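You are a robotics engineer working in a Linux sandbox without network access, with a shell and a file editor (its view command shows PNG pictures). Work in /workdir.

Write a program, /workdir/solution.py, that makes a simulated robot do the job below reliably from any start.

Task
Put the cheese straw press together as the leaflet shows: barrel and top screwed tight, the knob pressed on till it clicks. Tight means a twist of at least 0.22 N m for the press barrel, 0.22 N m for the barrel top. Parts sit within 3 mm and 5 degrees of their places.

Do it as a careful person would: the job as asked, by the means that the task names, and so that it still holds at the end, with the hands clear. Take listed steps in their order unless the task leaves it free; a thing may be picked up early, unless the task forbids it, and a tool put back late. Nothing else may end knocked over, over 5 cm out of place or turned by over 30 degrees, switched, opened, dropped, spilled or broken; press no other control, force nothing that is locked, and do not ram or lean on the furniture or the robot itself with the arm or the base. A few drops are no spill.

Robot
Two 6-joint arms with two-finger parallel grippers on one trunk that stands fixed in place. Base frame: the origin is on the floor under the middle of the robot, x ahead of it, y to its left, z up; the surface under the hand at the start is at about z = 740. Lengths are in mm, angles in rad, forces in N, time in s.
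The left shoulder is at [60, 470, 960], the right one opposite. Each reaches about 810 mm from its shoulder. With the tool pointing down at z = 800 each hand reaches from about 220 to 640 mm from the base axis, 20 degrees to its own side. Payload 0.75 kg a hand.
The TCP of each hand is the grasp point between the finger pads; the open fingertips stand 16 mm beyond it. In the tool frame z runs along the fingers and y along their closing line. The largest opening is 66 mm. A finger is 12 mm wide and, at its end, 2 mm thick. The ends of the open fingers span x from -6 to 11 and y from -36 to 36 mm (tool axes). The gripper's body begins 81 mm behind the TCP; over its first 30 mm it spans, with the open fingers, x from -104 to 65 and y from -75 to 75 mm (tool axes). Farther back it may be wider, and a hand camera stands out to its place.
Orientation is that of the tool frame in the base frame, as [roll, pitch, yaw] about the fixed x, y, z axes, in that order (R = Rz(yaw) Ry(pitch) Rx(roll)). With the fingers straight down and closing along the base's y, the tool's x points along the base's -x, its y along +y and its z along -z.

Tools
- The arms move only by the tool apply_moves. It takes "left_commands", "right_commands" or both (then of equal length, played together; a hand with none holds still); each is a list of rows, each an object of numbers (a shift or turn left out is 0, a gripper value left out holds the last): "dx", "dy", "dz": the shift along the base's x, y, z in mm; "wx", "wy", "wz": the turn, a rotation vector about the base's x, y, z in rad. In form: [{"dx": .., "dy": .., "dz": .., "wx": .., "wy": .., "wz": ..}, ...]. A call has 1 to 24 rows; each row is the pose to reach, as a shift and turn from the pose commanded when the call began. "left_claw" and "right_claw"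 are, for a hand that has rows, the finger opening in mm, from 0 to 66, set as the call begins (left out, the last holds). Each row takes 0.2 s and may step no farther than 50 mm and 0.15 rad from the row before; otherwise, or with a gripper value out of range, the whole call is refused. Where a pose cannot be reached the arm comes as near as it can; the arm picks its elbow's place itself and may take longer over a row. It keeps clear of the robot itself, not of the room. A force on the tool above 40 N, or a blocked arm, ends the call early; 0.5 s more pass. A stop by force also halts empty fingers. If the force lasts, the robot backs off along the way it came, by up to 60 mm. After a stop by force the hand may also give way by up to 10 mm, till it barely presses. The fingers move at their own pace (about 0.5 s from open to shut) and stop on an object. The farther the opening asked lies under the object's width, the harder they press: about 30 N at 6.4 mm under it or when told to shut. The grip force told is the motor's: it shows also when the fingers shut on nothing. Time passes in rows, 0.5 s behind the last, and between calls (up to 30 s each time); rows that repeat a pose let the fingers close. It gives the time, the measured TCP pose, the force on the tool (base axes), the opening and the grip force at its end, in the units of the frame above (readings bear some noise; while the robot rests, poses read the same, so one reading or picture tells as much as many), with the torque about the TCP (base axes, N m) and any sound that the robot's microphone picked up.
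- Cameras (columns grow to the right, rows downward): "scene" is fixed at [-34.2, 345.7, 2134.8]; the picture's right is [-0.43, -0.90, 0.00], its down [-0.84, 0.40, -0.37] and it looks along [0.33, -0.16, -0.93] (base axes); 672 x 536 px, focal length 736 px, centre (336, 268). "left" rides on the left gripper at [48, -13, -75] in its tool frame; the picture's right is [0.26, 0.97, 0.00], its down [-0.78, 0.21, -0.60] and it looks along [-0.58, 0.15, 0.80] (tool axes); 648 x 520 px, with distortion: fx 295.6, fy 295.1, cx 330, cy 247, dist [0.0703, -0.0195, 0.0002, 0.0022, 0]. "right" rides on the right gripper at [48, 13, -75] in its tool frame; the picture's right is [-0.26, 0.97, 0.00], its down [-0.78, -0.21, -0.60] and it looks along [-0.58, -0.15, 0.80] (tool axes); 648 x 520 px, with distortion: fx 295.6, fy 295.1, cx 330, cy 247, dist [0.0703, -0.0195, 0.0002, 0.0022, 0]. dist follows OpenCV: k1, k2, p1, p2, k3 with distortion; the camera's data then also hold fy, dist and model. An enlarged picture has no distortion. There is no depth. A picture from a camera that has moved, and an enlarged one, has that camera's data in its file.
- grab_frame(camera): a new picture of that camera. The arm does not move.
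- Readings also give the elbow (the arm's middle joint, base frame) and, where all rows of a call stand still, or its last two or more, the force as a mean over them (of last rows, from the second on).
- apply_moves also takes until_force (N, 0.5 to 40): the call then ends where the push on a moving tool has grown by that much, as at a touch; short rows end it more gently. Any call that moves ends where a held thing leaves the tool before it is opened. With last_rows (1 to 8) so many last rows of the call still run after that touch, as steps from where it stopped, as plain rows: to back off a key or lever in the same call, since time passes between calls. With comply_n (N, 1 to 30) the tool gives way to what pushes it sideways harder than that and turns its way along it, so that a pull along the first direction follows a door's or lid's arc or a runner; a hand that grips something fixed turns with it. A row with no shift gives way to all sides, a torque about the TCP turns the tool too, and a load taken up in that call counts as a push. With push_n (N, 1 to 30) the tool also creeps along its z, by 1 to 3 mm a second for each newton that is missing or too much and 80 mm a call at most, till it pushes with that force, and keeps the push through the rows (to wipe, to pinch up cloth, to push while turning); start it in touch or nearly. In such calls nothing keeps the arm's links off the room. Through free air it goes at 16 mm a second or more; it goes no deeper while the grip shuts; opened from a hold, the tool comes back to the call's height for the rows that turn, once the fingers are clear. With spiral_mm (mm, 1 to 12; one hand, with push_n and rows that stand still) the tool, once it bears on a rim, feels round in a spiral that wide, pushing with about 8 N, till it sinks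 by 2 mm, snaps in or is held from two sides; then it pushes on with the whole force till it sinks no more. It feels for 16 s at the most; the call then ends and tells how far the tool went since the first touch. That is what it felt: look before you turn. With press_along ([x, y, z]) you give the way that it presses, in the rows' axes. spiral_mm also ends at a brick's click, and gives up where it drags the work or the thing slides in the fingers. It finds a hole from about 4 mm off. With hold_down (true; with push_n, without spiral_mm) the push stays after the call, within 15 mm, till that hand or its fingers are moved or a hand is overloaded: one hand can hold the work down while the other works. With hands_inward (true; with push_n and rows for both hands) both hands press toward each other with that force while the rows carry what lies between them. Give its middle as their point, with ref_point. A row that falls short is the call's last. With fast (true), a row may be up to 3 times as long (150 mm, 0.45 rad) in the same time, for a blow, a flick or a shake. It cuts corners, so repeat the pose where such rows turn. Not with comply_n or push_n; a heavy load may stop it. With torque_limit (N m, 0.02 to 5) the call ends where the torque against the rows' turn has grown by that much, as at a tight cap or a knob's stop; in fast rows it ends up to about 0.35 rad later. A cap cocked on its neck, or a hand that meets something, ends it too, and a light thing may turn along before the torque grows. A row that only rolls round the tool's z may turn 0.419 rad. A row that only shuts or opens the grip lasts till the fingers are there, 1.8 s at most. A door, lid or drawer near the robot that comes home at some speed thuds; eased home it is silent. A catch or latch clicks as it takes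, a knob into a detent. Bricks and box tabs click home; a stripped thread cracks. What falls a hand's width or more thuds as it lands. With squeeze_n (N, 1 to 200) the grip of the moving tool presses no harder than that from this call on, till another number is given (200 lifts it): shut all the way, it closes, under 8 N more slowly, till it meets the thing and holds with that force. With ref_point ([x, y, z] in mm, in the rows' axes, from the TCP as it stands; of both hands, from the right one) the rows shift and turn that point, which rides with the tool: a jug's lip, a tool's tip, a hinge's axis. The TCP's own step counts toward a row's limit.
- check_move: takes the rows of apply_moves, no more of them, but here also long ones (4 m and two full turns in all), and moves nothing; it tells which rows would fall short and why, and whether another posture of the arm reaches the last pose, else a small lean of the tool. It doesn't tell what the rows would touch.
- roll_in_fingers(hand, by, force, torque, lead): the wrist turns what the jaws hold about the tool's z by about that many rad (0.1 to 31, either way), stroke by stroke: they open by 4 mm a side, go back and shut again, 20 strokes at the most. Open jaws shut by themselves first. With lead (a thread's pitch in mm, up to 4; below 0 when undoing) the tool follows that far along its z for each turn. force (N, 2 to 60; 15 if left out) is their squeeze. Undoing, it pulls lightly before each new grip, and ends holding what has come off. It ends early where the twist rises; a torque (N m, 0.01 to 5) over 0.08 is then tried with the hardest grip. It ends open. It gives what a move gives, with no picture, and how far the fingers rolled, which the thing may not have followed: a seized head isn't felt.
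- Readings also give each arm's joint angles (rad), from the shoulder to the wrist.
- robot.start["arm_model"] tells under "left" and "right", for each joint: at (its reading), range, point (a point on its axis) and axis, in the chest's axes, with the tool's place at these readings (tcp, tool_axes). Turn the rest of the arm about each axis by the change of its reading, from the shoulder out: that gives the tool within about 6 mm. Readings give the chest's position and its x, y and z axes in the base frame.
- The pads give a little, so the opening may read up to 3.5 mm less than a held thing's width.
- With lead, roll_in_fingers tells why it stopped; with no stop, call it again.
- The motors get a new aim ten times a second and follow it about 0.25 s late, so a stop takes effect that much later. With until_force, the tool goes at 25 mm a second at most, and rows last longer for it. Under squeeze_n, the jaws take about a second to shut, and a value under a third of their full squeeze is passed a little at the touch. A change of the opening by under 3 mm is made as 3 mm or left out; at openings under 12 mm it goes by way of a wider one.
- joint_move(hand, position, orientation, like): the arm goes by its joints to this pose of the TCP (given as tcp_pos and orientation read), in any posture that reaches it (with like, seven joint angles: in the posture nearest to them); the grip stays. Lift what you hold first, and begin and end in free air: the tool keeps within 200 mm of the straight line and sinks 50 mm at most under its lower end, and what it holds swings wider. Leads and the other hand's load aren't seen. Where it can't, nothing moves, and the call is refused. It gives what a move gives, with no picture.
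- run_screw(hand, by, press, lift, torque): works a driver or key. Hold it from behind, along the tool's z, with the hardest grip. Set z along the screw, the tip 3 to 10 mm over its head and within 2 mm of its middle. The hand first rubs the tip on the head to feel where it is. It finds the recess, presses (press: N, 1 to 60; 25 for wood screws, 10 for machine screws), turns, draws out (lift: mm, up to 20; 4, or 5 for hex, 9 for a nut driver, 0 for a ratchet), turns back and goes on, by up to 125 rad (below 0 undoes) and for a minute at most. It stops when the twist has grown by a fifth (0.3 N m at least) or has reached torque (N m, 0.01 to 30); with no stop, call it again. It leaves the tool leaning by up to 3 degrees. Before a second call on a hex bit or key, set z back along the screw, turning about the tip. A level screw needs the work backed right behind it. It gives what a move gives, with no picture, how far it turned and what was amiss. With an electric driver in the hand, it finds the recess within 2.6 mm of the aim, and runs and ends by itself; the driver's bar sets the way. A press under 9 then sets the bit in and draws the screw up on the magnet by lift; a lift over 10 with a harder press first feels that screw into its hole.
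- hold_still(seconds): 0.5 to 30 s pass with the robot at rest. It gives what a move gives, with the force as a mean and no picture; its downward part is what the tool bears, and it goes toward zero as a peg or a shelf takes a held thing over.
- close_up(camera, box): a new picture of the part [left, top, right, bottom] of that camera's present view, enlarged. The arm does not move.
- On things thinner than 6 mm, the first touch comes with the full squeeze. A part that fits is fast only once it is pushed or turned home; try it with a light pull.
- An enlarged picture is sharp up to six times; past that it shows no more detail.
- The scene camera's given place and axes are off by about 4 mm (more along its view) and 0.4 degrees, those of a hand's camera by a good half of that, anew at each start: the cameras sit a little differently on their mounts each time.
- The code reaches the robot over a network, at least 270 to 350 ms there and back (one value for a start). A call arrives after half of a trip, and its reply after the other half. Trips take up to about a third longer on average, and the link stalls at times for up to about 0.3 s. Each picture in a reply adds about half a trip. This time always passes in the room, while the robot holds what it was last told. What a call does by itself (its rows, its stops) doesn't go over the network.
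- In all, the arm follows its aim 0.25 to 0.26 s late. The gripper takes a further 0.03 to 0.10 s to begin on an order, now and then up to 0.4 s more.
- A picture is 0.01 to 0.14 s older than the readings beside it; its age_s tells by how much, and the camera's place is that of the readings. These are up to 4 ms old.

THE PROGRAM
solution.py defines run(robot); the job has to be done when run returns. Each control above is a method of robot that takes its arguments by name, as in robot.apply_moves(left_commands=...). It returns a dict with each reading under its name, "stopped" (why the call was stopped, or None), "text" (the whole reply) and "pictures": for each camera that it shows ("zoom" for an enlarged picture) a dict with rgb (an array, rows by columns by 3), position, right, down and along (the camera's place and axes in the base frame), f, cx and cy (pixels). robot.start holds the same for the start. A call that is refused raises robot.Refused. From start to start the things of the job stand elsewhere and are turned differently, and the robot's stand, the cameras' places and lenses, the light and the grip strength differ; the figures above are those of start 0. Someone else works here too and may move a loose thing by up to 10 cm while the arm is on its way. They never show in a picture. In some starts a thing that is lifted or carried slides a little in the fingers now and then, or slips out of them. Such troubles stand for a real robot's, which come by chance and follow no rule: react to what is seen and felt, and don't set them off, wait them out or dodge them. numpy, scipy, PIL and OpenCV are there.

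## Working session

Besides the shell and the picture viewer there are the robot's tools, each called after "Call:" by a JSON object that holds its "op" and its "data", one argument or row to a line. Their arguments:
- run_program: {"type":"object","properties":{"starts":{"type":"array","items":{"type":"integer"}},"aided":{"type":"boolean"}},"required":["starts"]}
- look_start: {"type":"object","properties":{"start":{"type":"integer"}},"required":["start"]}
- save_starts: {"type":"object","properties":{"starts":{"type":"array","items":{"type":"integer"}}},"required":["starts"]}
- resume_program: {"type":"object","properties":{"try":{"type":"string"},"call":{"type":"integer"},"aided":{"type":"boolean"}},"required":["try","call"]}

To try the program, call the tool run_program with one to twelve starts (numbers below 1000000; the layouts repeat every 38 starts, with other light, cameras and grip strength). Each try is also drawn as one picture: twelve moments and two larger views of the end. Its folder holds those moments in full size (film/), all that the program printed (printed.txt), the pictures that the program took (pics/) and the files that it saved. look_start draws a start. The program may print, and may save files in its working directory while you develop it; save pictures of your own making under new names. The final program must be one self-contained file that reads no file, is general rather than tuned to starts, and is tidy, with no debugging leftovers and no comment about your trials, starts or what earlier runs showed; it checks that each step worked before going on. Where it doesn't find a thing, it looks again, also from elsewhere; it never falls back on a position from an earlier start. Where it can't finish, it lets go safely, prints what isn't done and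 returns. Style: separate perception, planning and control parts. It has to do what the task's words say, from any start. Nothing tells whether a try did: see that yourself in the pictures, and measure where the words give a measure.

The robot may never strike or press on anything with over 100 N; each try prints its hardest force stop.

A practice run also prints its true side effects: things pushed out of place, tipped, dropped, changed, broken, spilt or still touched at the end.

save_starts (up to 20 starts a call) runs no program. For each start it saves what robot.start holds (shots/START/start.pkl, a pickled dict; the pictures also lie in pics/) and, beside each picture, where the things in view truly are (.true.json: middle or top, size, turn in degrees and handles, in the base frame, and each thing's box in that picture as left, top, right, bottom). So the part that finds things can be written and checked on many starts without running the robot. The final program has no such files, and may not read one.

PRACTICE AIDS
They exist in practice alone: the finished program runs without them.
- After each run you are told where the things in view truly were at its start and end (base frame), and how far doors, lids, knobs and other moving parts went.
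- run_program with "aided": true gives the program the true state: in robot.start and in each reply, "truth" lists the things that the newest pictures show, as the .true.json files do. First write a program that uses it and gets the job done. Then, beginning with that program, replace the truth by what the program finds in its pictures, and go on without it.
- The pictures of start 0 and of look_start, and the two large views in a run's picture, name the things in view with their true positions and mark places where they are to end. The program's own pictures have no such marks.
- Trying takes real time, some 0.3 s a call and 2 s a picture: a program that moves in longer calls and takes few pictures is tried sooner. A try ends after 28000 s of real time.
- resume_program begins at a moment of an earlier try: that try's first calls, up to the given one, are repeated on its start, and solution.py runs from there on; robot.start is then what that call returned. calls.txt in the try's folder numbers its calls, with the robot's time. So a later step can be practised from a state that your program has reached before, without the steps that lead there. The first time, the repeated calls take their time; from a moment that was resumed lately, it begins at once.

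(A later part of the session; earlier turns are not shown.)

```bash
cd /workdir && cat src/70_job.py src/55_grasps.py
```

```text
# ======================================================================================
# The job
# ======================================================================================

PITCH = 3.0
SNUG, TIGHT = 0.1, 0.27
STROKE, PIECE = 5.8, 0.72


class Seat:
    """Heights of a part's foot over the ring's: where it enters, where it is let go, and where it ends."""

    def __init__(self, mouth, rest, home):
        self.mouth, self.rest, self.home = mouth, rest, home


SEATS = {
    "ring": Seat(0.0, 0.0, 0.0),
    "die": Seat(36.0, 30.0, 13.0),
    "barrel": Seat(36.0, 34.0, 25.0),
    "plunger": Seat(135.0, 15.5, 15.5),
    "yoke": Seat(135.0, 113.5, 113.5),
    "top": Seat(167.5, 132.5, 123.5),
    "collar": Seat(179.0, 140.5, 140.5),
    "knob": Seat(179.0, 169.0, 168.0),
}


class Press:
    """The press, built up on its ring in the leaflet's order."""

    def __init__(self, cell):
        self.cell, self.rig, self.parts = cell, cell.rig, cell.world.parts
        self.arm = cell.left
        self.fitted = []
        self.site = None
        self.clicked = False

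    @property
    def loose(self):
        return [part for part in self.parts.values() if part not in self.fitted]

    @property
    def height(self):
        return max(SEATS[part.name].home + part.shape.height for part in self.fitted)

    @property
    def marker(self):
        """The fitted part that shows best where the press stands."""
        return [part for part in self.fitted if part.name in ("ring", "barrel", "top")][-1]

    def set_site(self, site):
        self.site = np.array(site)
        for part in self.fitted:
            part.frame = pose(self.site + SEATS[part.name].home * UP, turn_onto(part.frame[:3, 2], UP) @ part.frame[:3, :3])

    # ---- where the press stands ----

    def sight(self, reach=9.0, screens=()):
        """Correct the site by a picture from where the left hand is; gives the picture, or None if the press is not in it."""
        marker = self.marker
        view = self.rig.look("left", self.fitted[-1].rims if marker.name == "top" else marker.rims, reach + 16.0)
        fit = fit_upright(marker, view, [part for part in (*self.fitted, *screens) if part is not marker], reach)
        if merit(fit) < 0.36:
            return None
        self.set_site(np.append(fit.part.at(marker.shape.height)[:2], self.site[2]))
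        return view

    def look_over(self, screens=()):
        """Look at the press from above with the empty hand, from farther off if it has been moved."""
        for distance, reach in ((170.0, 9.0), (330.0, 125.0), (260.0, 40.0), (400.0, 125.0)):
            if not self.cell.go_and_see(self.arm, self.site + self.height * UP, (distance, distance + 60.0)):
                continue
            view = self.sight(reach, screens)
            if view is not None and reach > 20.0:
                self.cell.go_and_see(self.arm, self.site + self.height * UP, (170.0, 230.0))
                view = self.sight(12.0, screens)
            if view is not None:
                return view
        raise Trouble("the press is not to be seen where it stood")

    def plan_holder(self, site, but=()):
        right = self.cell.right
        return best_aim(right, holder_aims(right.kin, site), self.cell.space(right, 66.0, but), margin=3.0)

    def suits(self, site):
        """Whether both hands can do their work at a site."""
        others = [part for part in self.loose if part.name != "ring"]
        column = site + np.outer(np.arange(5.0, 180.0, 10.0), UP)
        return (LEFT_REACH[0] - 6.0 < norm((site - self.arm.kin.shoulder)[:2]) < LEFT_REACH[1] + 6.0
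                and abs(self.cell.world.board_gap(site)) > 33.0 and norm((site - self.cell.right.kin.shoulder)[:2]) < 790.0
                and all(part.distance(column).min() > (85.0 if part.rims[:, 2].max() > TABLE_Z + 90.0 else 42.0) for part in others)
                and self.plan_holder(site, list(self.parts.values())) is not None)

    def found(self):
        """Have the ring stand where the press can be built on it."""
        cell, ring = self.cell, self.parts["ring"]

        def sites():
            spots = (entry for entry in cell.spots_for(ring) if self.suits(entry[1] + 15.0 * heading(0.8)) and self.suits(entry[1]))
            return list(itertools.islice(spots, 16))

        for _ in range(6):
            if ring.tilt < 0.1 and self.suits(ring.frame[:3, 3]):
                cell.go_and_see(self.arm, ring.at(ring.shape.height), (160.0, 220.0, 300.0))
                if cell.inspect(self.arm, ring) and ring.tilt < 0.1 and self.suits(ring.frame[:3, 3]):
                    self.fitted = [ring]
                    return self.set_site(ring.frame[:3, 3])
            elif cell.is_covered(ring, self.loose) or not cell.restand(ring, sites):
                cell.shift_aside(ring, self.loose)
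        raise Trouble("the ring cannot be stood where both hands reach it")

    # ---- putting a part on ----

    def present(self, part):
        """Hold the part beside the press, and see how it lies in the fingers and where the press stands."""
        cell, arm, seat = self.cell, self.arm, SEATS[part.name]
        rise = self.height + 12.0 - seat.rest
        laden, asides = cell.space(arm), {}

        def can_look(aim):
            for lift, side in itertools.product((8.0, 70.0, 130.0), (65.0, -80.0)):
                for joints in postures(arm.kin, shifted(aim.tool, (rise + lift) * UP + side * aim.tool[:3, 1]), arm.joints)[:1]:
                    if laden.clearance([joints])[0] > 16.0:
                        asides[aim.tool.tobytes()] = joints
                        return True
            return False

        aims = list(placing_aims(arm.kin, arm.hold, self.site + seat.rest * UP, rise * UP))
        for aim in aims if part.shape.wings is not None else ():
            aim.cost += 3.0 * abs((aim.tool @ arm.hold)[:3, 0] @ heading(bearing(cell.right.kin, self.site)))
        plan = best_aim(arm, aims, cell.space(arm, arm.wide, self.fitted, laden=False), margin=3.0, usable=can_look)
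        if plan is None:
            raise Trouble("there is no room to put the %s on" % part.name)
        cell.travel(arm, asides[plan.tool.tobytes()])
        cell.measure_hold(arm)
        if abs(transform(inverse(arm.hold), PAD)[2] - GRIPS[part.name].fitting) > 7.0 or arm.hold[2, 2] > -0.96:
            raise Trouble("the %s has shifted too far in the fingers" % part.name)
        if self.sight(9.0, [part]) is None and self.sight(30.0, [part]) is None:
            raise Trouble("the press is not where it stood")

    def sink(self, tool, seat, feel):
        """Lower the held part from its seat's mouth to its rest, given the tool's pose at height 0; False if it jams."""
        arm = self.arm
        entered = max(seat.mouth - 8.0, seat.rest)
        for height in np.linspace(entered, seat.rest, int((entered - seat.rest) / 28.0) + 2)[:-1 if entered > seat.rest else 0]:
            goal = shifted(tool, height * UP)
            if arm.advance(goal, -UP) > 4.5 and not (feel and arm.feel_in(goal)):
                return False
        goal, beyond = shifted(tool, seat.rest * UP), 0.0 if seat.rest > seat.home + 10.0 else 3.0
        short = arm.advance(goal, -UP, beyond)
        if short > 1.2:
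            short = arm.advance(goal, -UP, beyond + min(short + 1.0, 5.0))
        return short < 3.0 or (feel and arm.feel_in(goal))

    def put_on(self, part):
        arm, seat = self.arm, SEATS[part.name]
        for attempt in range(3):
            self.present(part)
            tool = upright_tool(arm.tool, arm.hold, self.site)
            clear = shifted(tool, (self.height + 12.0) * UP)
            self.cell.go(arm, arm.straight(clear)[-1])
            arm.line_up(shifted(tool, (seat.mouth + 5.0) * UP), -UP)
            self.cell.check_hold(arm)
            if self.sink(tool, seat, attempt > 0):
                if part.name == "knob":
                    self.push_home((14.0, 22.0))
                return self.cell.release(arm)
            print("The %s does not go in; trying again." % part.name)
            arm.glide(clear)
        raise Trouble("the %s does not go in" % part.name)

    def height_of(self, part):
        """How high the part's foot is on the press, or None if it does not sit on it straight."""
        seat = SEATS[part.name]
        view = self.look_over()
        fit = fit_on_axis(part.shape, self.site, {seat.rest, seat.home}, view, self.fitted)
        if merit(fit) < 0.33 or norm((fit.part.middle - self.site)[:2]) > 4.0 or fit.part.tilt > 0.1:
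            return None
        part.frame = fit.part.frame
        return part.frame[2, 3] - self.site[2]

    # ---- making parts fast ----

    def take_rim(self, part):
        """Grip a part that stands on the press, the wrist wound back for a full stroke."""
        arm, grip = self.arm, GRIPS[part.name]
        for attempt in range(3):
            joints = arm.kin.solve(pose(part.at(grip.fitting + PAD[2] + 1.5 * attempt), tool_axes(0.0)), arm.joints)
            if joints is None:
                break
            joints[5] = -arm.kin.sense * STROKE / 2.0
            tool = arm.kin.forward(joints)
            if norm((tool - arm.tool)[:3, 3]) > 20.0:
                self.cell.travel(arm, raised(arm.kin, joints, 40.0)[-1], 66.0)
            else:
                arm.follow(joint_path(arm.joints, raised(arm.kin, joints, 12.0)[-1]))
            arm.line_up(tool, -UP, 1.2)
            if arm.grip(grip.width):
                return
            arm.let_go()
        raise Trouble("the %s cannot be gripped to turn it" % part.name)

    def twist(self, tool, first, last, push):
        """Turn the gripped part on from one angle to another, pushing it down; gives the twist that it then takes."""
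        arm = self.arm
        turns = np.linspace(first, last, 5)[1:]
        arm.follow(arm.straight(*(tool @ pose(UP * PITCH * turn / (2 * math.pi), rot_z(turn)) for turn in turns)),
                   TURN, rest=2, free=False, push=-push * UP)
        return -float(arm.torque @ arm.tool[:3, 2])

    def screw(self, part, running_push, final_push):
        """Screw a part down stroke by stroke until it is tight, never twisting it back."""
        arm, twist = self.arm, 0.0
        arm.wide = 66.0
        for _ in range(7):
            self.take_rim(part)
            tool, turned, push = arm.tool, 0.0, running_push
            while turned + PIECE < STROKE and twist < TIGHT:
                if twist > SNUG:
                    push = final_push if push < final_push else min(push + 35.0 - arm.force[2], final_push + 6.0)
                step = PIECE if twist < SNUG else PIECE / 2.0
                twist, turned = self.twist(tool, turned, turned + step, push), turned + step
            self.twist(tool, turned, turned + 0.12, 0.0)
            arm.let_go()
            guess = Part(part.shape, shifted(part.frame, -UP * min(PITCH * turned / (2 * math.pi),
                                                                  part.frame[2, 3] - self.site[2] - SEATS[part.name].home)))
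            view = self.rig.look("left", guess.rims, 12.0)
            fit = fit_upright(guess, view, self.fitted, 9.0, rise=1.0)
            part.frame = fit.part.frame if merit(fit) > 0.33 else guess.frame
            self.set_site(np.append(part.at(part.shape.height)[:2], self.site[2]))
            if twist >= TIGHT:
                print("The %s is tight: %.2f N m." % (part.name, twist))
                return arm.back_off(UP, STAND_OFF)
            twist = 0.0
        raise Trouble("the %s does not get tight" % part.name)

    def steady(self):
        """Hold the barrel from the side with the right hand."""
        cell, right = self.cell, self.cell.right
        for _ in range(3):
            plan = self.plan_holder(self.site)
            if plan is not None:
                break
            cell.shift_aside(self.parts["ring"], [part for part in self.loose if part.name != "top"])
        else:
            raise Trouble("the right hand cannot get at the barrel")
        right.wide, barrel = 66.0, self.parts["barrel"]
        cell.travel(right, plan.before, 66.0)
        plan.notes.update(hold=inverse(plan.tool) @ barrel.frame, width=GRIPS["barrel"].width)
        cell.close_in(barrel, plan)

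    def push_home(self, forces):
        """Press down with the left hand, harder each time, until there is a click."""
        arm, joints, heard = self.arm, self.arm.joints, len(self.rig.sounds)
        for force in forces:
            arm.follow([joints], CREEP, rest=4, free=False, push=-force * UP)
            self.clicked = self.clicked or any("snap" in sound or "click" in sound for sound in self.rig.sounds[heard:])
            if self.clicked:
                break
        arm.follow([arm.joints], CREEP, free=False)

    def fasten(self, part):
        cell, arm = self.cell, self.arm
        if part.name == "barrel":
            self.screw(part, 16.0, 28.0)
        elif part.name == "top":
            self.steady()
            try:
                self.screw(part, 4.0, 4.0)
            finally:
                cell.right.held = None
            cell.release(cell.right)
        elif part.name == "knob" and not self.clicked:
            tool = pose(part.at(part.shape.height + FINGERTIP), tool_axes(bearing(arm.kin, self.site)))
            tool = shifted(tool, -PAD[0] * tool[:3, 0])
            cell.travel(arm, arm.straight(shifted(tool, 30.0 * UP))[-1], 0.0)
            arm.line_up(shifted(tool, 6.0 * UP), -UP)
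            arm.advance(tool, -UP, 3.0)
            self.push_home((16.0, 24.0, 30.0))
            arm.back_off(UP, STAND_OFF)
            if not self.clicked:
                raise Trouble("the knob does not click")

    # ---- the steps ----

    def add(self, part, again):
        """Put a part on the press and make it fast; after a mishap, first see whether it is on already."""
        cell, seat = self.cell, SEATS[part.name]
        height = self.height_of(part) if again else None
        if height is None:
            cell.search()
            if len(self.fitted) == 1 and not self.suits(self.site):
                self.fitted = []
                self.found()
            cell.fetch(part, self.loose)
            self.put_on(part)
            height = self.height_of(part)
        if height is None or height > max(seat.home, seat.rest * (part.name != "die")) + 4.0:
            raise Trouble("the %s does not sit right" % part.name)
        if part.name in ("barrel", "top", "knob"):
            self.fasten(part)
            height = self.height_of(part)
            if height is None or abs(height - seat.home) > 3.5:
                raise Trouble("the %s has not gone home" % part.name)
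        self.fitted.append(part)
        self.set_site(self.site)

    def step(self, part):
        for attempt in range(7):
            try:
                if attempt:
                    self.cell.recover()
                if part.name == "ring":
                    self.cell.search()
                    self.found()
                else:
                    self.add(part, attempt > 0)
                return print("The %s is in place." % part.name)
            except Trouble as trouble:
                print("Trouble with the %s: %s." % (part.name, trouble))
        raise Trouble("the %s could not be put on" % part.name)


def run(robot):
    cell = Cell(robot)
    press = Press(cell)
    try:
        cell.calibrate()
        cell.survey()
        for name in SEATS:
            press.step(cell.world.parts[name])
        print("The press is put together.")
    except (Trouble, robot.Refused) as trouble:
        print("Stopping: %s.  Not done: %s." % (trouble, ", ".join(part.name for part in press.loose)))
        with contextlib.suppress(Trouble, robot.Refused):
            cell.recover()
    for arm in cell.arms:
        with contextlib.suppress(Trouble, robot.Refused):
            cell.rest(arm)
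# ======================================================================================
# Planning: grasps, and places to set parts down
# ======================================================================================

LEFT_REACH = (290.0, 524.0)
STAND_OFF, LIFT = 70.0, 45.0
STANDING_LEANS, LYING_LEANS = (0.0, 0.3, 0.55, 0.8, 1.0), (0.8, 0.95, 1.1, 1.25, 1.4)


class Grip:
    """A part's width, and the heights on its axis at which the pads take it.

    There is one height for fitting it, some for moving it, and one for when it is upside down.
    Its weight is at the height of its balance.
    """

    def __init__(self, width, fitting, moving, balance, upturned=None, upturned_width=None):
        self.width, self.fitting, self.moving, self.balance = width, fitting, moving, balance
        self.upturned, self.upturned_width = upturned, upturned_width or width


GRIPS = {
    "ring": Grip(58.6, 27.0, (26.0, 20.0), 18.0, 9.0),
    "die": Grip(47.6, 14.0, (11.0, 13.0), 5.0, 1.0),
    "barrel": Grip(48.2, 100.0, (55.0, 40.0, 102.0), 57.0, 11.0),
    "plunger": Grip(10.0, 130.0, (60.0, 35.0, 85.0, 115.0, 145.0), 60.0),
    "yoke": Grip(59.8, 9.5, (10.0, 11.5), 5.0),
    "top": Grip(58.0, 14.0, (12.0, 14.0), 10.0, 3.0),
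    "collar": Grip(26.0, 15.0, (11.0, 13.5), 9.0),
    "knob": Grip(39.8, 25.0, (22.0,), 20.0, 3.0, 22.0),
}


class Aim:
    """A tool pose, the straight way (a shift) back from it, and what speaks against it.

    Once it is checked, it also has its arm, and the joints at the far end of that way.
    """

    def __init__(self, cost, tool, back, **notes):
        self.cost, self.tool, self.back, self.notes = cost, tool, back, notes
        self.arm = self.before = None


def posture_cost(joints, near):
    return (0.3 * travel_cost(near, joints) + 0.5 * abs(joints[3]) + 0.1 * abs(joints[5])
            + 2.0 * max(0.0, 0.75 - joints[2]) + 2.0 * max(0.0, 0.6 - abs(joints[4])))


def best_aim(arm, aims, space, shun=(), margin=0.4, usable=None):
    """The cheapest aim that the arm can go to through a space, best at some distance from things to shun."""
    ranked = sorted(((aim.cost + posture_cost(joints, arm.joints), aim, joints) for aim in aims
                     for joints in postures(arm.kin, aim.tool, arm.joints)), key=lambda entry: entry[0])
    best = None
    for cost, aim, joints in ranked[:400]:
        if best is not None and cost >= best.cost:
            break
        if space.clearance([joints])[0] < margin:
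            continue
        path = straight_path(arm.kin, joints, shifted(aim.tool, aim.back))
        if path is None or path[-1][2] < 0.33 or min(abs(q[4]) for q in path) < WRIST_GAP - 0.05:
            continue
        path = [joints] + path[::-2]
        if space.clearance(path).min() < margin or (usable is not None and not usable(aim)):
            continue
        if shun:
            cost += 0.3 * max(0.0, 12.0 - space.clearance(path, shun).min())
        if best is None or cost < best.cost:
            best = Aim(cost, aim.tool, aim.back, **aim.notes)
            best.arm, best.before = arm, path[1]
    return best


def squared_frame(part, kin):
    """The part's pose, spun so that its y axis is level, or the other way up if it is alike both ways."""
    frame = part.frame
    if part.name in ("collar", "yoke") and part.tilt > math.pi / 2.0:
        frame = frame @ pose(UP * part.shape.height, rot_y(math.pi))
    if part.shape.wings is not None:
        return frame
    axis = frame[:3, 2]
    if abs(axis[2]) > 0.94:
        turn = rot_z(bearing(kin, part.middle)) @ rot_y(math.pi * (axis[2] < 0.0))
        return pose(frame[:3, 3], turn_onto(turn[:, 2], axis) @ turn)
    return pose(frame[:3, 3], rot_z(math.atan2(axis[1], axis[0])) @ rot_y(math.acos(axis[2])))


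def grasp_aims(part, kin, leans, heights, width, turns=None):
    """Ways to close the fingers across a part's axis, leaning by so much from straight along it."""
    frames = [squared_frame(part, kin)]
    if part.name == "collar" and abs(frames[0][2, 2]) < 0.5:
        frames.append(frames[0] @ pose(UP * part.shape.height, rot_y(math.pi)))
    if turns is None:
        turns = (np.radians([0, 20, -20, 40, -40, 180, 160, 200, 140, 220]) if part.shape.wings is not None
                 else np.radians(np.arange(0, 360, 15)))
    for frame, lean, height, turn, roll in itertools.product(frames, leans, heights, turns, (0.0, math.pi)):
        axes = tool_axes(turn, lean, roll)
        local = pose(UP * height - axes @ PAD, axes)
        tool = frame @ local
        if tool[2, 2] < -0.25 and (roll == 0.0 or abs(math.sin(lean)) > 0.01):
            slope = abs(frame[2, 2])
            cost = (2.5 * slope * abs(math.sin(lean)) + 5.0 * abs(tool[2, 1]) + 0.5 * (1.0 + tool[2, 2])
                    + 0.03 * (1.0 - slope) * abs(height - GRIPS[part.name].balance) + 0.2 * heights.index(height)
                    + (part.shape.wings is not None) * abs(math.sin(turn)))
            yield Aim(cost, tool, -STAND_OFF * tool[:3, 2], hold=inverse(local), height=height, width=width,
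                      kind=(lean, height, roll))


def opening_for(width):
    return min(66.0, width + 16.0)


def upright_tool(tool, hold, place):
    """The tool pose, as like a given one as can be, that has the held part upright with its foot at a place."""
    axes = turn_onto(tool[:3, :3] @ hold[:3, 2], UP) @ tool[:3, :3]
    return pose(place - axes @ hold[:3, 3], axes)


def placing_aims(kin, hold, place, back, cost=0.0, count=16):
    """The ways, spun about the vertical, to have a held part upright with its foot at a place."""
    closing = hold[1, :3]
    first = bearing(kin, place) + math.pi / 2.0 - math.atan2(closing[1], closing[0])
    for spin in first + np.arange(count) * 2.0 * math.pi / count:
        yield Aim(cost, pose(place, rot_z(spin)) @ inverse(hold), back, place=place)


def free_spots(world, part, left, others):
    """Flat places where the left hand can take a part from above, and what speaks against each."""
    spots = table_grid(TABLE_Z, (max(world.table_low[0], 230.0) + 55.0, -150.0), (620.0, world.table_high[1] - 150.0), 18.0)
    spots = spots.reshape(-1, 3)
    edge = world.board_gap(spots)
    spots[edge < 0.0, 2] += BOARD_SIZE[2]
    reach = np.linalg.norm((spots - left.shoulder)[:, :2], axis=1)
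    room = np.min([other.distance(spots + height * UP) - 35.0 * (other.rims[:, 2].max() > TABLE_Z + 90.0)
                   for other in others for height in (8.0, 40.0)] + [world.leaflet.distance(spots + 20.0 * UP) - 40.0], axis=0)
    room -= part.shape.span
    good = (reach > LEFT_REACH[0]) & (reach < LEFT_REACH[1]) & (np.abs(edge) > part.shape.radius + 14.0) & (room > 28.0)
    cost = (0.003 * np.linalg.norm(spots - part.middle, axis=1) + 0.03 * np.maximum(0.0, 70.0 - room)
            + 0.02 * np.maximum(0.0, 60.0 - np.abs(edge)) + 0.5 * (edge < 0.0))
    return sorted(zip(cost[good], spots[good]), key=lambda entry: entry[0])


def plan_standing(arm, hold, spots, space, shun=()):
    """How an arm can stand a part, held in this way, on one of some spots, and draw its fingers back."""
    def can_leave(aim):
        return bool(postures(arm.kin, shifted(aim.tool, -50.0 * aim.tool[:3, 2]), arm.joints))

    longest = 595.0 + arm.kin.HAND * math.hypot(hold[2, 0], hold[2, 1])
    spots = [entry for entry in spots if norm((entry[1] - arm.kin.shoulder)[:2]) < longest]
    for first in range(0, min(len(spots), 48), 8):
        aims = [aim for cost, spot in spots[first:first + 8] for aim in placing_aims(arm.kin, hold, spot, LIFT * UP, cost, 12)]
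        best = best_aim(arm, aims, space, shun, usable=can_leave)
        if best is not None:
            return best
    return None


def holder_aims(kin, site):
    """Ways for a hand to hold the barrel from the side, under its flange."""
    for swing, tilt, height in itertools.product(np.linspace(-0.9, 0.9, 13), (1.5, 1.42), (82.0, 76.0, 88.0)):
        axes = tool_axes(bearing(kin, site) + swing, tilt)
        yield Aim(abs(swing) + 3.0 * (1.5 - tilt) + 0.05 * abs(height - 82.0),
                  pose(site + height * UP - axes @ PAD, axes), -STAND_OFF * axes[:, 2], height=height)


def taking_aims(frame, giving_tool, grip):
    """Ways to take a part by its top from a hand that holds its foot, with the fingers crosswise."""
    closing = frame[:3, :3].T @ giving_tool[:3, 1]
    for turn in math.atan2(closing[1], closing[0]) + np.array([0.0, math.pi]):
        local = pose(UP * grip.fitting - tool_axes(turn) @ PAD, tool_axes(turn))
        yield Aim(0.0, frame @ local, STAND_OFF * frame[:3, 2], hold=inverse(local), height=grip.fitting, width=grip.width)


def giving_aims(hold, taker):
    """Ways to hold a part out in the air between the arms, its top towards the taker."""
    for x, z, side, spin in itertools.product((370.0, 300.0, 440.0), (1050.0, 1130.0), (0.0, 0.4, -0.4), range(12)):
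        axis = heading(side + math.copysign(math.pi / 2.0, taker.kin.shoulder[1]))
        frame = pose([x, 0.0, z], turn_onto(UP, axis) @ rot_z(spin * math.pi / 6.0))
        tool = frame @ inverse(hold)
        yield Aim(abs(side) + abs(x - 370.0) / 300.0 + (z - 1050.0) / 300.0, tool, -STAND_OFF * tool[:3, 2], frame=frame)
```

```bash
cd /workdir && cat src/00_geometry.py src/10_kinematics.py src/20_shapes.py
```

```text
"""Assemble the cheese straw press with two arms.

The file has four parts: geometry and models, perception, planning and control, followed by the
job itself.  Lengths are in mm, angles in rad, and poses are 4 x 4 matrices in the base frame.
"""
import contextlib
import itertools
import math

import cv2
import numpy as np
from scipy.spatial.distance import cdist

cv2.setNumThreads(1)

HANDS = ("left", "right")
UP = np.array([0.0, 0.0, 1.0])
TABLE_Z = 739.0


class Trouble(Exception):
    """A step did not work out; the message says what was seen or felt."""


# ======================================================================================
# Geometry
# ======================================================================================

def norm(v):
    return math.sqrt(float(np.dot(v, v)))


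def unit(v):
    v = np.asarray(v, float)
    return v / max(norm(v), 1e-12)


def angle_between(a, b):
    return math.acos(min(1.0, max(-1.0, float(unit(a) @ unit(b)))))


def heading(azimuth):
    return np.array([math.cos(azimuth), math.sin(azimuth), 0.0])


def rotation(vector):
    return cv2.Rodrigues(np.asarray(vector, float))[0]


def rotation_vector(matrix):
    skew = 0.5 * np.array([matrix[2, 1] - matrix[1, 2], matrix[0, 2] - matrix[2, 0],
                           matrix[1, 0] - matrix[0, 1]])
    sine, cosine = norm(skew), 0.5 * (np.trace(matrix[:3, :3]) - 1.0)
    if sine < 1e-4 and cosine < 0:
        return cv2.Rodrigues(np.ascontiguousarray(matrix[:3, :3]))[0].ravel()
    return skew * (math.atan2(sine, cosine) / sine if sine > 1e-9 else 1.0)


def rot_y(angle):
    c, s = math.cos(angle), math.sin(angle)
    return np.array([[c, 0.0, s], [0.0, 1.0, 0.0], [-s, 0.0, c]])


def rot_z(angle):
    c, s = math.cos(angle), math.sin(angle)
    return np.array([[c, -s, 0.0], [s, c, 0.0], [0.0, 0.0, 1.0]])


def turn_onto(a, b):
    """The smallest rotation that takes direction a to direction b."""
    axis = np.cross(a, b)
    if norm(axis) < 1e-9:
        axis = np.cross(a, [1.0, 0.0, 0.0] if abs(a[0]) < 0.9 else [0.0, 1.0, 0.0])
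    return rotation(unit(axis) * angle_between(a, b))


def pose(position=(0.0, 0.0, 0.0), axes=None):
    result = np.eye(4)
    result[:3, 3] = position
    if axes is not None:
        result[:3, :3] = axes
    return result


def inverse(frame):
    return pose(-frame[:3, :3].T @ frame[:3, 3], frame[:3, :3].T)


def transform(frame, points):
    return np.asarray(points, float) @ frame[:3, :3].T + frame[:3, 3]


def shifted(frame, shift):
    return pose(frame[:3, 3] + shift, frame[:3, :3])


def nudge(step):
    """The pose given by three shifts and a rotation vector."""
    return pose(step[:3], rotation(step[3:6]))


def difference(a, b):
    """Shift and rotation vector, in base axes, that lead from pose a to pose b."""
    return np.concatenate([b[:3, 3] - a[:3, 3], rotation_vector(b[:3, :3] @ a[:3, :3].T)])


def blend(a, b, share):
    step = difference(a, b) * share
    return pose(a[:3, 3] + step[:3], rotation(step[3:]) @ a[:3, :3])


def from_rpy(rpy):
    return rot_z(rpy[2]) @ rot_y(rpy[1]) @ rotation([rpy[0], 0.0, 0.0])


def to_rpy(axes):
    return [math.atan2(axes[2, 1], axes[2, 2]), math.asin(min(1.0, max(-1.0, -axes[2, 0]))),
            math.atan2(axes[1, 0], axes[0, 0])]


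def orthonormal(axes):
    left, _, right = np.linalg.svd(np.asarray(axes, float))
    return left @ right


def tool_axes(azimuth, tilt=0.0, roll=0.0):
    """Fingers leaning from straight down towards the azimuth; at roll 0 the camera trails."""
    return rot_z(azimuth) @ rot_y(math.pi - tilt) @ rot_z(roll)


# ======================================================================================
# Models: the arms
# ======================================================================================

class Kinematics:
    """One arm: where its joint readings put the tool, given the errors of its build."""

    UPPER_ARM = np.array([59.55, 0.0, 300.0])
    FOREARM = 300.0
    HAND = 199.8
    REAL_JOINTS = [0, 1, 3, 4, 5, 6]

    def __init__(self, start, hand):
        model = start["arm_model"][hand]
        chest = np.round(start["chest position"], 0)
        self.read_stand = pose(chest + model["point"][1])
        self.sense = float(np.sign(model["axis"][0][2]))
        self.low, self.high = np.array(model["range"])[self.REAL_JOINTS].T
        tool = pose(chest + model["tcp"], orthonormal(np.array(model["tool_axes"]).T))
        self.read_mount = inverse(tool) @ picture_pose(start["pictures"][hand])
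        self.set_errors(np.zeros(18))

    def set_errors(self, errors):
        """Six joint offsets, the arm's place on the trunk and the camera's place on its mount."""
        self.offset = errors[:6]
        self.stand = self.read_stand @ nudge(errors[6:12])
        self.shoulder = self.stand[:3, 3]
        self.mount = self.read_mount @ nudge(errors[12:18])

    def chain(self, joints):
        """The six joint axes, the elbow, the wrist and the tool's pose."""
        q = joints + self.offset
        waist = self.stand[:3, :3] @ rot_z(self.sense * q[0])
        upper = waist @ rot_y(q[1])
        fore = upper @ rot_y(q[2])
        rolled = fore @ rot_z(self.sense * q[3])
        tool = rolled @ rot_y(q[4]) @ rot_z(self.sense * q[5])
        elbow = self.shoulder + upper @ self.UPPER_ARM
        wrist = elbow + fore[:, 2] * self.FOREARM
        axes = np.array([self.sense * waist[:, 2], waist[:, 1], waist[:, 1], self.sense * fore[:, 2],
                         rolled[:, 1], self.sense * tool[:, 2]])
        return axes, elbow, wrist, pose(wrist + tool[:, 2] * self.HAND, tool)

    def forward(self, joints):
        return self.chain(joints)[3]

    def jacobian(self, joints, point=None):
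        axes, elbow, wrist, tool = self.chain(joints)
        point = tool[:3, 3] if point is None else point
        pivots = np.array([self.shoulder, self.shoulder, elbow, wrist, wrist, wrist])
        return np.vstack([np.cross(axes, point - pivots).T, axes.T])

    def weight_torques(self, joints):
        """What the arm's own weight puts on each joint, in N m."""
        axes, elbow, wrist, tool = self.chain(joints)
        pivots = np.array([self.shoulder, self.shoulder, elbow, wrist, wrist, wrist])
        masses = ((1, 0.79, 0.32 * self.shoulder + 0.68 * elbow), (2, 0.73, 0.37 * elbow + 0.63 * wrist),
                  (5, 0.72, wrist + 112.0 * tool[:3, 2]))
        torques = np.zeros(6)
        for last, mass, place in masses:
            torques[:last + 1] += (9.81e-3 * mass * np.cross(axes, place - pivots) @ -UP)[:last + 1]
        return torques

    def solve(self, tool, near=None):
        """Joints for a pose with the elbow up, whatever their ranges; None if it is too far."""
        tool = inverse(self.stand) @ tool
        reach = tool[:3, 3] - tool[:3, 2] * self.HAND
        upper, span = norm(self.UPPER_ARM), norm(reach)
        if not 20.0 < span < upper + self.FOREARM - 0.01:
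            return None
        crank = math.atan2(self.UPPER_ARM[0], self.UPPER_ARM[2])
        waist = math.atan2(reach[1], reach[0])
        lift = (math.atan2(math.hypot(reach[0], reach[1]), reach[2]) - crank
                - math.acos((upper ** 2 + span ** 2 - self.FOREARM ** 2) / (2 * upper * span)))
        bend = math.pi + crank - math.acos(
            (upper ** 2 + self.FOREARM ** 2 - span ** 2) / (2 * upper * self.FOREARM))
        m = (rot_z(waist) @ rot_y(lift + bend)).T @ tool[:3, :3]
        side = -1.0 if near is not None and near[4] + self.offset[4] < 0 else 1.0
        joints = np.array([self.sense * waist, lift, bend,
                           self.sense * math.atan2(side * m[1, 2], side * m[0, 2]),
                           side * math.acos(min(1.0, max(-1.0, m[2, 2]))),
                           self.sense * math.atan2(side * m[2, 1], -side * m[2, 0])]) - self.offset
        if near is not None:
            joints[[3, 5]] += 2 * math.pi * np.round((near[[3, 5]] - joints[[3, 5]]) / (2 * math.pi))
        return joints

    def room(self, joints):
        """How far each joint is from the nearer end of its range."""
        return np.minimum(joints - self.low, self.high - joints)


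def picture_pose(picture):
    axes = np.stack([picture["right"], picture["down"], picture["along"]], axis=1)
    return pose(picture["position"], orthonormal(axes))


# ======================================================================================
# Models: the parts, the hands and the room
# ======================================================================================

class Block:
    """A box, given by the pose of its middle and its size."""

    def __init__(self, frame, size):
        self.frame, self.half = frame, np.asarray(size, float) / 2.0

    @staticmethod
    def between(low, high):
        return Block(pose(np.add(low, high) / 2.0), np.subtract(high, low))

    @property
    def corners(self):
        return transform(self.frame, self.half * list(itertools.product((-1.0, 1.0), repeat=3)))

    def distance(self, points):
        return box_distance(np.abs(transform(inverse(self.frame), points)) - self.half)

    def hides(self, points, eye):
        eye = transform(inverse(self.frame), eye)
        rays = transform(inverse(self.frame), points) - eye + 1e-9
        cuts = (np.array([-self.half, self.half]) - eye) / rays[..., None, :]
        enter, leave = cuts.min(axis=-2).max(axis=-1), cuts.max(axis=-2).min(axis=-1)
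        return (enter < leave) & (enter < 0.998) & (leave > 0.0)


def box_distance(beyond):
    return np.linalg.norm(np.maximum(beyond, 0.0), axis=-1) + np.minimum(beyond.max(axis=-1), 0.0)


class Shape:
    """A part that is round about its z axis, with its foot at z = 0.

    Rests are the tilts (degrees) at which it can lie.  The profile is its cut, as (radius, height)
    corners walked anticlockwise.  Drums (radius, from, to) hold it for clearance.  Wings are the
    corners of a flat arm along +x, mirrored to -x.
    """

    def __init__(self, name, colour, rests, profile, drums=None, wings=None):
        self.name, self.colour, self.rests = name, colour, np.radians(rests)
        self.corners = np.array(profile, float)
        self.sides = np.roll(self.corners, -1, axis=0) - self.corners
        self.normals = self.sides[:, ::-1] * [1.0, -1.0] / np.linalg.norm(self.sides, axis=1)[:, None]
        self.radius, self.height = self.corners.max(axis=0)
        self.drums = np.array(drums or [(self.radius, 0.0, self.height)], float)
        self.wings = None if wings is None else np.array(wings, float)
        self.span = self.radius if wings is None else self.wings[:, 0].max()
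        self.size = math.hypot(self.span, self.height / 2.0)
        self.bulk = next((low + high) / 2.0 for radius, low, high in self.drums if radius > 0.8 * self.radius)
        self.rims, self.skin = self._rims(), self._skin()
        self.wing_blocks = [] if wings is None else [
            Block.between([x, -wings[-2][1], 0.0], [x + self.span - self.radius + 1.0, wings[-2][1], self.height])
            for x in (-self.span, self.radius - 1.0)]

    def _rims(self):
        """Points on its outermost edges."""
        turns = np.linspace(0.0, 2 * math.pi, 24, endpoint=False)
        outer = self.corners[(self.normals[:, 0] > 0.2) | (np.roll(self.normals[:, 0], 1) > 0.2)]
        outer = np.vstack([np.linspace(a, b, 1 + int(norm(b - a) / 25.0), endpoint=False)
                           for a, b in zip(outer, outer[1:])] + [outer[-1]])
        rims = [np.c_[radius * np.cos(turns), radius * np.sin(turns), np.full(24, z)][::1 if radius > 10 else 6]
                for radius, z in outer]
        if self.wings is not None:
            rims += [np.c_[self.wings * side, np.full(len(self.wings), z)] for side in (1, -1) for z in (0, self.height)]
        return np.vstack(rims)

    def distance(self, points):
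        radial = np.hypot(points[..., 0], points[..., 1])
        gaps = [box_distance(np.stack([radial - radius, np.abs(points[..., 2] - (low + high) / 2) - (high - low) / 2], -1))
                for radius, low, high in self.drums]
        return np.min(gaps + [block.distance(points) for block in self.wing_blocks], axis=0)

    def hides(self, points, eye):
        """Which points the part covers, seen from the eye; each side of the profile is a cone to cut."""
        points, rays = points[:, None], (eye - points)[:, None]
        radial, axial = self.normals.T
        rest = np.sum(self.normals * self.corners, axis=1) - axial * points[..., 2]
        climb = axial * rays[..., 2]
        a = radial ** 2 * np.sum(rays[..., :2] ** 2, axis=-1) - climb ** 2 + 1e-9
        b = radial ** 2 * np.sum(rays[..., :2] * points[..., :2], axis=-1) + rest * climb
        c = radial ** 2 * np.sum(points[..., :2] ** 2, axis=-1) - rest ** 2
        shares = (np.sqrt(np.maximum(b * b - a * c, 0.0)) * np.array([[[1.0]], [[-1.0]]]) - b) / a
        cuts = points + shares[..., None] * rays
        off = np.stack([np.hypot(cuts[..., 0], cuts[..., 1]), cuts[..., 2]], axis=-1) - self.corners
        along = np.sum(off * self.sides, axis=-1) / np.sum(self.sides ** 2, axis=1)
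        hit = (shares > 0) & (shares < 1) & (along >= 0) & (along <= 1) & (np.abs(np.sum(off * self.normals, -1)) < 0.02)
        return np.any([hit.any(axis=(0, 2))] + [block.hides(points[:, 0], eye) for block in self.wing_blocks], axis=0)

    def edges(self, eye, spacing):
        """Points and tangents of the edges that face the eye, and how sure each is to show."""
        rows = self._circles(eye, spacing) + self._limbs(eye, spacing)
        if self.wings is not None:
            rows += self._wing_edges(eye, spacing)
        points, tangents, outward, weights = (np.concatenate(column) for column in zip(*rows))
        seen = weights > 0
        seen[seen] = ~self.hides(points[seen] + 0.2 * outward[seen], eye)
        return points[seen], tangents[seen], weights[seen]

    def _circles(self, eye, spacing):
        before = np.roll(self.normals, 1, axis=0)
        counts = np.where(self.corners[:, 0] > 0, np.maximum(8, 2 * math.pi * self.corners[:, 0] / spacing), 0).astype(int)
        corner = np.repeat(np.arange(len(counts)), counts)
        turns = np.concatenate([np.arange(count) * 2 * math.pi / max(count, 1) for count in counts])
        out = np.stack([np.cos(turns), np.sin(turns), 0.0 * turns], axis=1)
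        points, first, second = (out * flat[corner, :1] + UP * flat[corner, 1:] for flat in (self.corners, before, self.normals))
        return [(points, out[:, [1, 0, 2]] * [-1.0, 1.0, 0.0], first + second, edge_weights(first, second, eye - points))]

    def _limbs(self, eye, spacing):
        rows = []
        for corner, side, normal in zip(self.corners, self.sides, self.normals):
            if normal[0] < 0.2:
                continue
            cosine = (corner[0] - normal[1] * (eye[2] - corner[1]) / normal[0]) / max(norm(eye[:2]), 1e-6)
            for sign in (1.0, -1.0) if abs(cosine) < 1.0 else ():
                out = heading(math.atan2(eye[1], eye[0]) + sign * math.acos(cosine))
                along = out * side[0] + UP * side[1]
                seen_length = norm(np.cross(along, unit(eye - UP * corner[1])))
                points = spaced(out * corner[0] + UP * corner[1], along, round(seen_length / spacing))
                rows.append((points, np.tile(unit(along), (len(points), 1)),
                             np.tile(out * normal[0] + UP * normal[1], (len(points), 1)), np.ones(len(points))))
        return rows

    def _wing_edges(self, eye, spacing):
        rows = []
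        for corners, (z, face) in itertools.product((self.wings, -self.wings), ((0.0, -UP), (self.height, UP))):
            for a, b in zip(corners, corners[1:]):
                along = np.append(b - a, 0.0)
                points = spaced(np.append(a, z), along, round(norm(along) / spacing))
                first, second = (np.tile(normal, (len(points), 1)) for normal in (face, unit(np.cross(along, UP))))
                rows.append((points, np.cross(UP, second), first + second, edge_weights(first, second, eye - points)))
        return rows

    def _skin(self, count=160):
        """Points spread evenly over the surface of the widest drum, and the normals there."""
        steps = np.arange(count)
        area = np.linalg.norm(self.sides, axis=1) * (self.corners[:, 0] + self.sides[:, 0] / 2.0)
        area = np.cumsum(area * (self.corners[:, 0] + self.sides[:, 0] / 2.0 > 0.3 * self.radius))
        side = np.searchsorted(area, (steps + 0.5) / count * area[-1])
        flat = self.corners[side] + self.sides[side] * (0.15 + 0.7 * (0.755 * steps % 1.0))[:, None]
        out = np.stack([np.cos(2.4 * steps), np.sin(2.4 * steps), 0.0 * steps], axis=1)
        return out * flat[:, :1] + UP * flat[:, 1:], out * self.normals[side, :1] + UP * self.normals[side, 1:]

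    def faces(self, eye):
        """Points on the surface that the eye sees well."""
        points, normals = self.skin
        seen = np.sum(normals * (eye - points), axis=1) > 0.3 * norm(eye)
        seen[seen] = ~self.hides(points[seen] + 0.2 * normals[seen], eye)
        return points[seen]


def spaced(begin, along, count):
    return begin + np.outer((np.arange(count) + 0.5) / max(count, 1), along)


def edge_weights(first, second, sights):
    """An edge between two faces counts in full where one is turned away, and less where both are seen."""
    facing = (np.sum(first * sights, axis=1) > 0).astype(int) + (np.sum(second * sights, axis=1) > 0)
    return np.choose(facing, [0.0, 1.0, 0.45 * (1.0 - np.sum(first * second, axis=1)).clip(0.0, 1.0) ** 0.5])


SHAPES = {shape.name: shape for shape in (
    Shape("ring", "copper", (0, 180, 90),
          [(25.5, 0), (29.3, 0), (29.3, 36), (26, 36), (24.5, 34.5), (24.5, 13), (18, 13), (18, 10), (25.5, 10)]),
    Shape("die", "brass", (0, 180, 90),
          [(0, 0), (22.7, 0), (23.8, 1.1), (23.8, 12), (20.6, 12), (20.6, 2.5), (0, 2.5)]),
    Shape("barrel", "steel", (0, 180, 88),
          [(20.8, 0), (23.4, 0), (24.1, 0.8), (24.1, 84.5), (27.5, 84.5), (27.5, 88.5), (24.1, 88.5), (24.1, 109.2),
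           (23.4, 110), (20.8, 110)], drums=[(24.3, 0, 110), (27.5, 84.5, 88.5)]),
    Shape("plunger", "white", (0, 96, 88, 80),
          [(0, 0), (20.1, 0), (20.1, 12), (5, 12), (5, 152), (4, 152), (4, 162.3), (2.5, 164), (0, 164)],
          drums=[(20, 0, 12), (5, 12, 164)]),
    Shape("yoke", "black", (0,), [(24.8, 0), (29.9, 0), (29.9, 10), (24.8, 10)],
          wings=[(28, -10.5), (61.5, -6.7), (61.5, 6.7), (28, 10.5)]),
    Shape("top", "copper", (0, 180, 90),
          [(25.5, 0), (29, 0), (29, 15.5), (27.5, 17), (5.3, 17), (5.3, 11.5), (25.5, 11.5)]),
    Shape("collar", "white", (0, 40, 90), [(5.6, 0), (12, 0), (13, 1), (13, 17), (12, 18), (5.6, 18)]),
    Shape("knob", "red", (0, 180, 62, 90),
          [(4.4, 0), (11, 0), (11, 11.5), (19.9, 17), (19.9, 25.6), (15, 30), (0, 30), (0, 11), (4.4, 11)],
          drums=[(11, 0, 14), (20, 14, 30)]),
)}


class Part:
    """A shape and the pose of its foot, which is None while it has not been found."""

    def __init__(self, shape, frame=None):
        self.shape, self.name, self.frame = shape, shape.name, frame

    def at(self, height):
        return self.frame[:3, 3] + self.frame[:3, 2] * height

    @property
    def middle(self):
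        return self.at(self.shape.height / 2.0)

    @property
    def rims(self):
        return transform(self.frame, self.shape.rims)

    @property
    def tilt(self):
        return angle_between(self.frame[:3, 2], UP)

    def distance(self, points):
        return self.shape.distance(transform(inverse(self.frame), points))

    def hides(self, points, eye):
        local = inverse(self.frame)
        return self.shape.hides(transform(local, points), transform(local, eye))


FINGERTIP = 16.0
PAD = np.array([2.5, 0.0, 9.0])
FINGER_BALLS = np.array([(x, y, z, radius) for xs, y, z, radius in (
    ((-1, 3, 7), 1, 15, 1.2), ((-3.5, 2, 7.5), 3.5, 8, 2.5), ((-5.5, 1, 8), 6, 0, 4), ((-8, 8.5), 9, -10, 6),
    ((-11, 9), 12.5, -22, 8.5), ((-15, 0, 13), 15.5, -36, 10.5), ((-17, 0, 16), 17.5, -50, 12),
    ((-11, 11), 18, -66, 12)) for x in xs], float)
FINGER_HULL = np.array([(x, y, z) for xs, ys, z in (((-3, 9), (-0.7, 3), 17), ((-30, 29), (4.5, 28), -45))
                        for x in xs for y in ys], float)
BODY_BALLS = np.array([(x, y, -90, 12) for x in (-10, 10) for y in (-63, -38, -13, 13, 38, 63)]
                      + [(x, y, z, 17) for x in (-94, -72) for y in (-12, 12) for z in (-105, -124)]
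                      + [(-28, 0, -105, 22), (0, 0, -108, 24), (32, 0, -112, 16), (0, 0, -150, 42), (0, 0, -195, 45)],
                      float)


def hand_balls(hand, opening):
    """Balls (x, y, z, radius) in the tool frame that fill the fingers, the gripper and its camera."""
    finger = FINGER_BALLS + [0.0, opening / 2.0, 0.0, 0.0]
    camera = [50.0, -13.0 if hand == "left" else 13.0, -84.0, 20.0]
    return np.vstack([finger, finger * [1, -1, 1, 1], BODY_BALLS, camera])


def moved_balls(frame, balls):
    return np.c_[transform(frame, balls[:, :3]), balls[:, 3]]


def arm_balls(kin, joints, balls):
    """The balls of the base and upper arm, those of the forearm, and the hand's, in the base frame."""
    _, elbow, wrist, tool = kin.chain(joints)
    upper = [(*(kin.shoulder - 70.0 * UP), 85.0)] + [(*(kin.shoulder + (elbow - kin.shoulder) * share), 48.0)
                                                     for share in (0.0, 0.25, 0.5, 0.75, 1.0)]
    fore = [(*(elbow + (wrist - elbow) * share), 40.0) for share in (0.2, 0.4, 0.6, 0.8)]
    return np.array(upper), np.array(fore), moved_balls(tool, balls)


class Balls:
    """An obstacle made of balls."""

    def __init__(self, balls):
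        self.balls = balls

    def distance(self, points):
        return (cdist(points.reshape(-1, 3), self.balls[:, :3]) - self.balls[:, 3]).min(axis=1).reshape(points.shape[:-1])

    def hides(self, points, eye):
        rays = points - eye
        length = np.linalg.norm(rays, axis=-1, keepdims=True)
        centres = self.balls[:, :3] - eye
        along = (rays / length) @ centres.T
        near = np.sum(centres ** 2, axis=1) - along ** 2 < self.balls[:, 3] ** 2
        return np.any(near & (along > 0.0) & (along < length), axis=-1)


BOARD_SIZE = np.array([250.0, 300.0, 10.0])
PLATFORM = Block.between([-240.0, -605.0, 700.0], [185.0, 605.0, 835.0])
POLE = Block.between([-260.0, -60.0, 700.0], [-60.0, 60.0, 2000.0])


class World:
    """What is known of the table and the things on it; what is not known yet counts as filled."""

    def __init__(self):
        self.parts = {name: Part(shape) for name, shape in SHAPES.items()}
        self.boards = []
        self.leaflet = Block.between([660.0, -200.0, 0.0], [2e3, 2e3, 1010.0])
        self.table_low, self.table_high = np.array([190.0, -600.0]), np.array([1000.0, 660.0])

    def obstacles(self, but=()):
        floor = Block.between([-2e3, -2e3, 0.0], [2e3, 2e3, TABLE_Z])
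        wall = Block.between([-2e3, self.table_high[1] + 5.0, 0.0], [2e3, 3e3, 3e3])
        things = [part if part.frame is not None else
                  Block.between([190.0, -2e3, 0.0], [2e3, 2e3, TABLE_Z + 15.0 + part.shape.height])
                  for part in self.parts.values() if part not in but]
        return [floor, wall, PLATFORM, POLE, self.leaflet] + self.boards + things

    def on_table(self, points, margin=0.0):
        return np.all((points[..., :2] > self.table_low + margin) & (points[..., :2] < self.table_high - margin), axis=-1)

    def board_gap(self, points):
        """How far points lie from the nearest board, seen from above; below zero on it."""
        return np.min([np.full(np.shape(points)[:-1], 1e3)] + [
            box_distance((np.abs(transform(inverse(board.frame), points)) - board.half)[..., :2])
            for board in self.boards], axis=0)

    def floors(self, point, length):
        """The heights, of the table or a board, on which a thing of this length may rest near a point."""
        gap = self.board_gap(point)
        return [TABLE_Z] * bool(gap > -length) + [TABLE_Z + BOARD_SIZE[2]] * bool(gap < 12.0)
```

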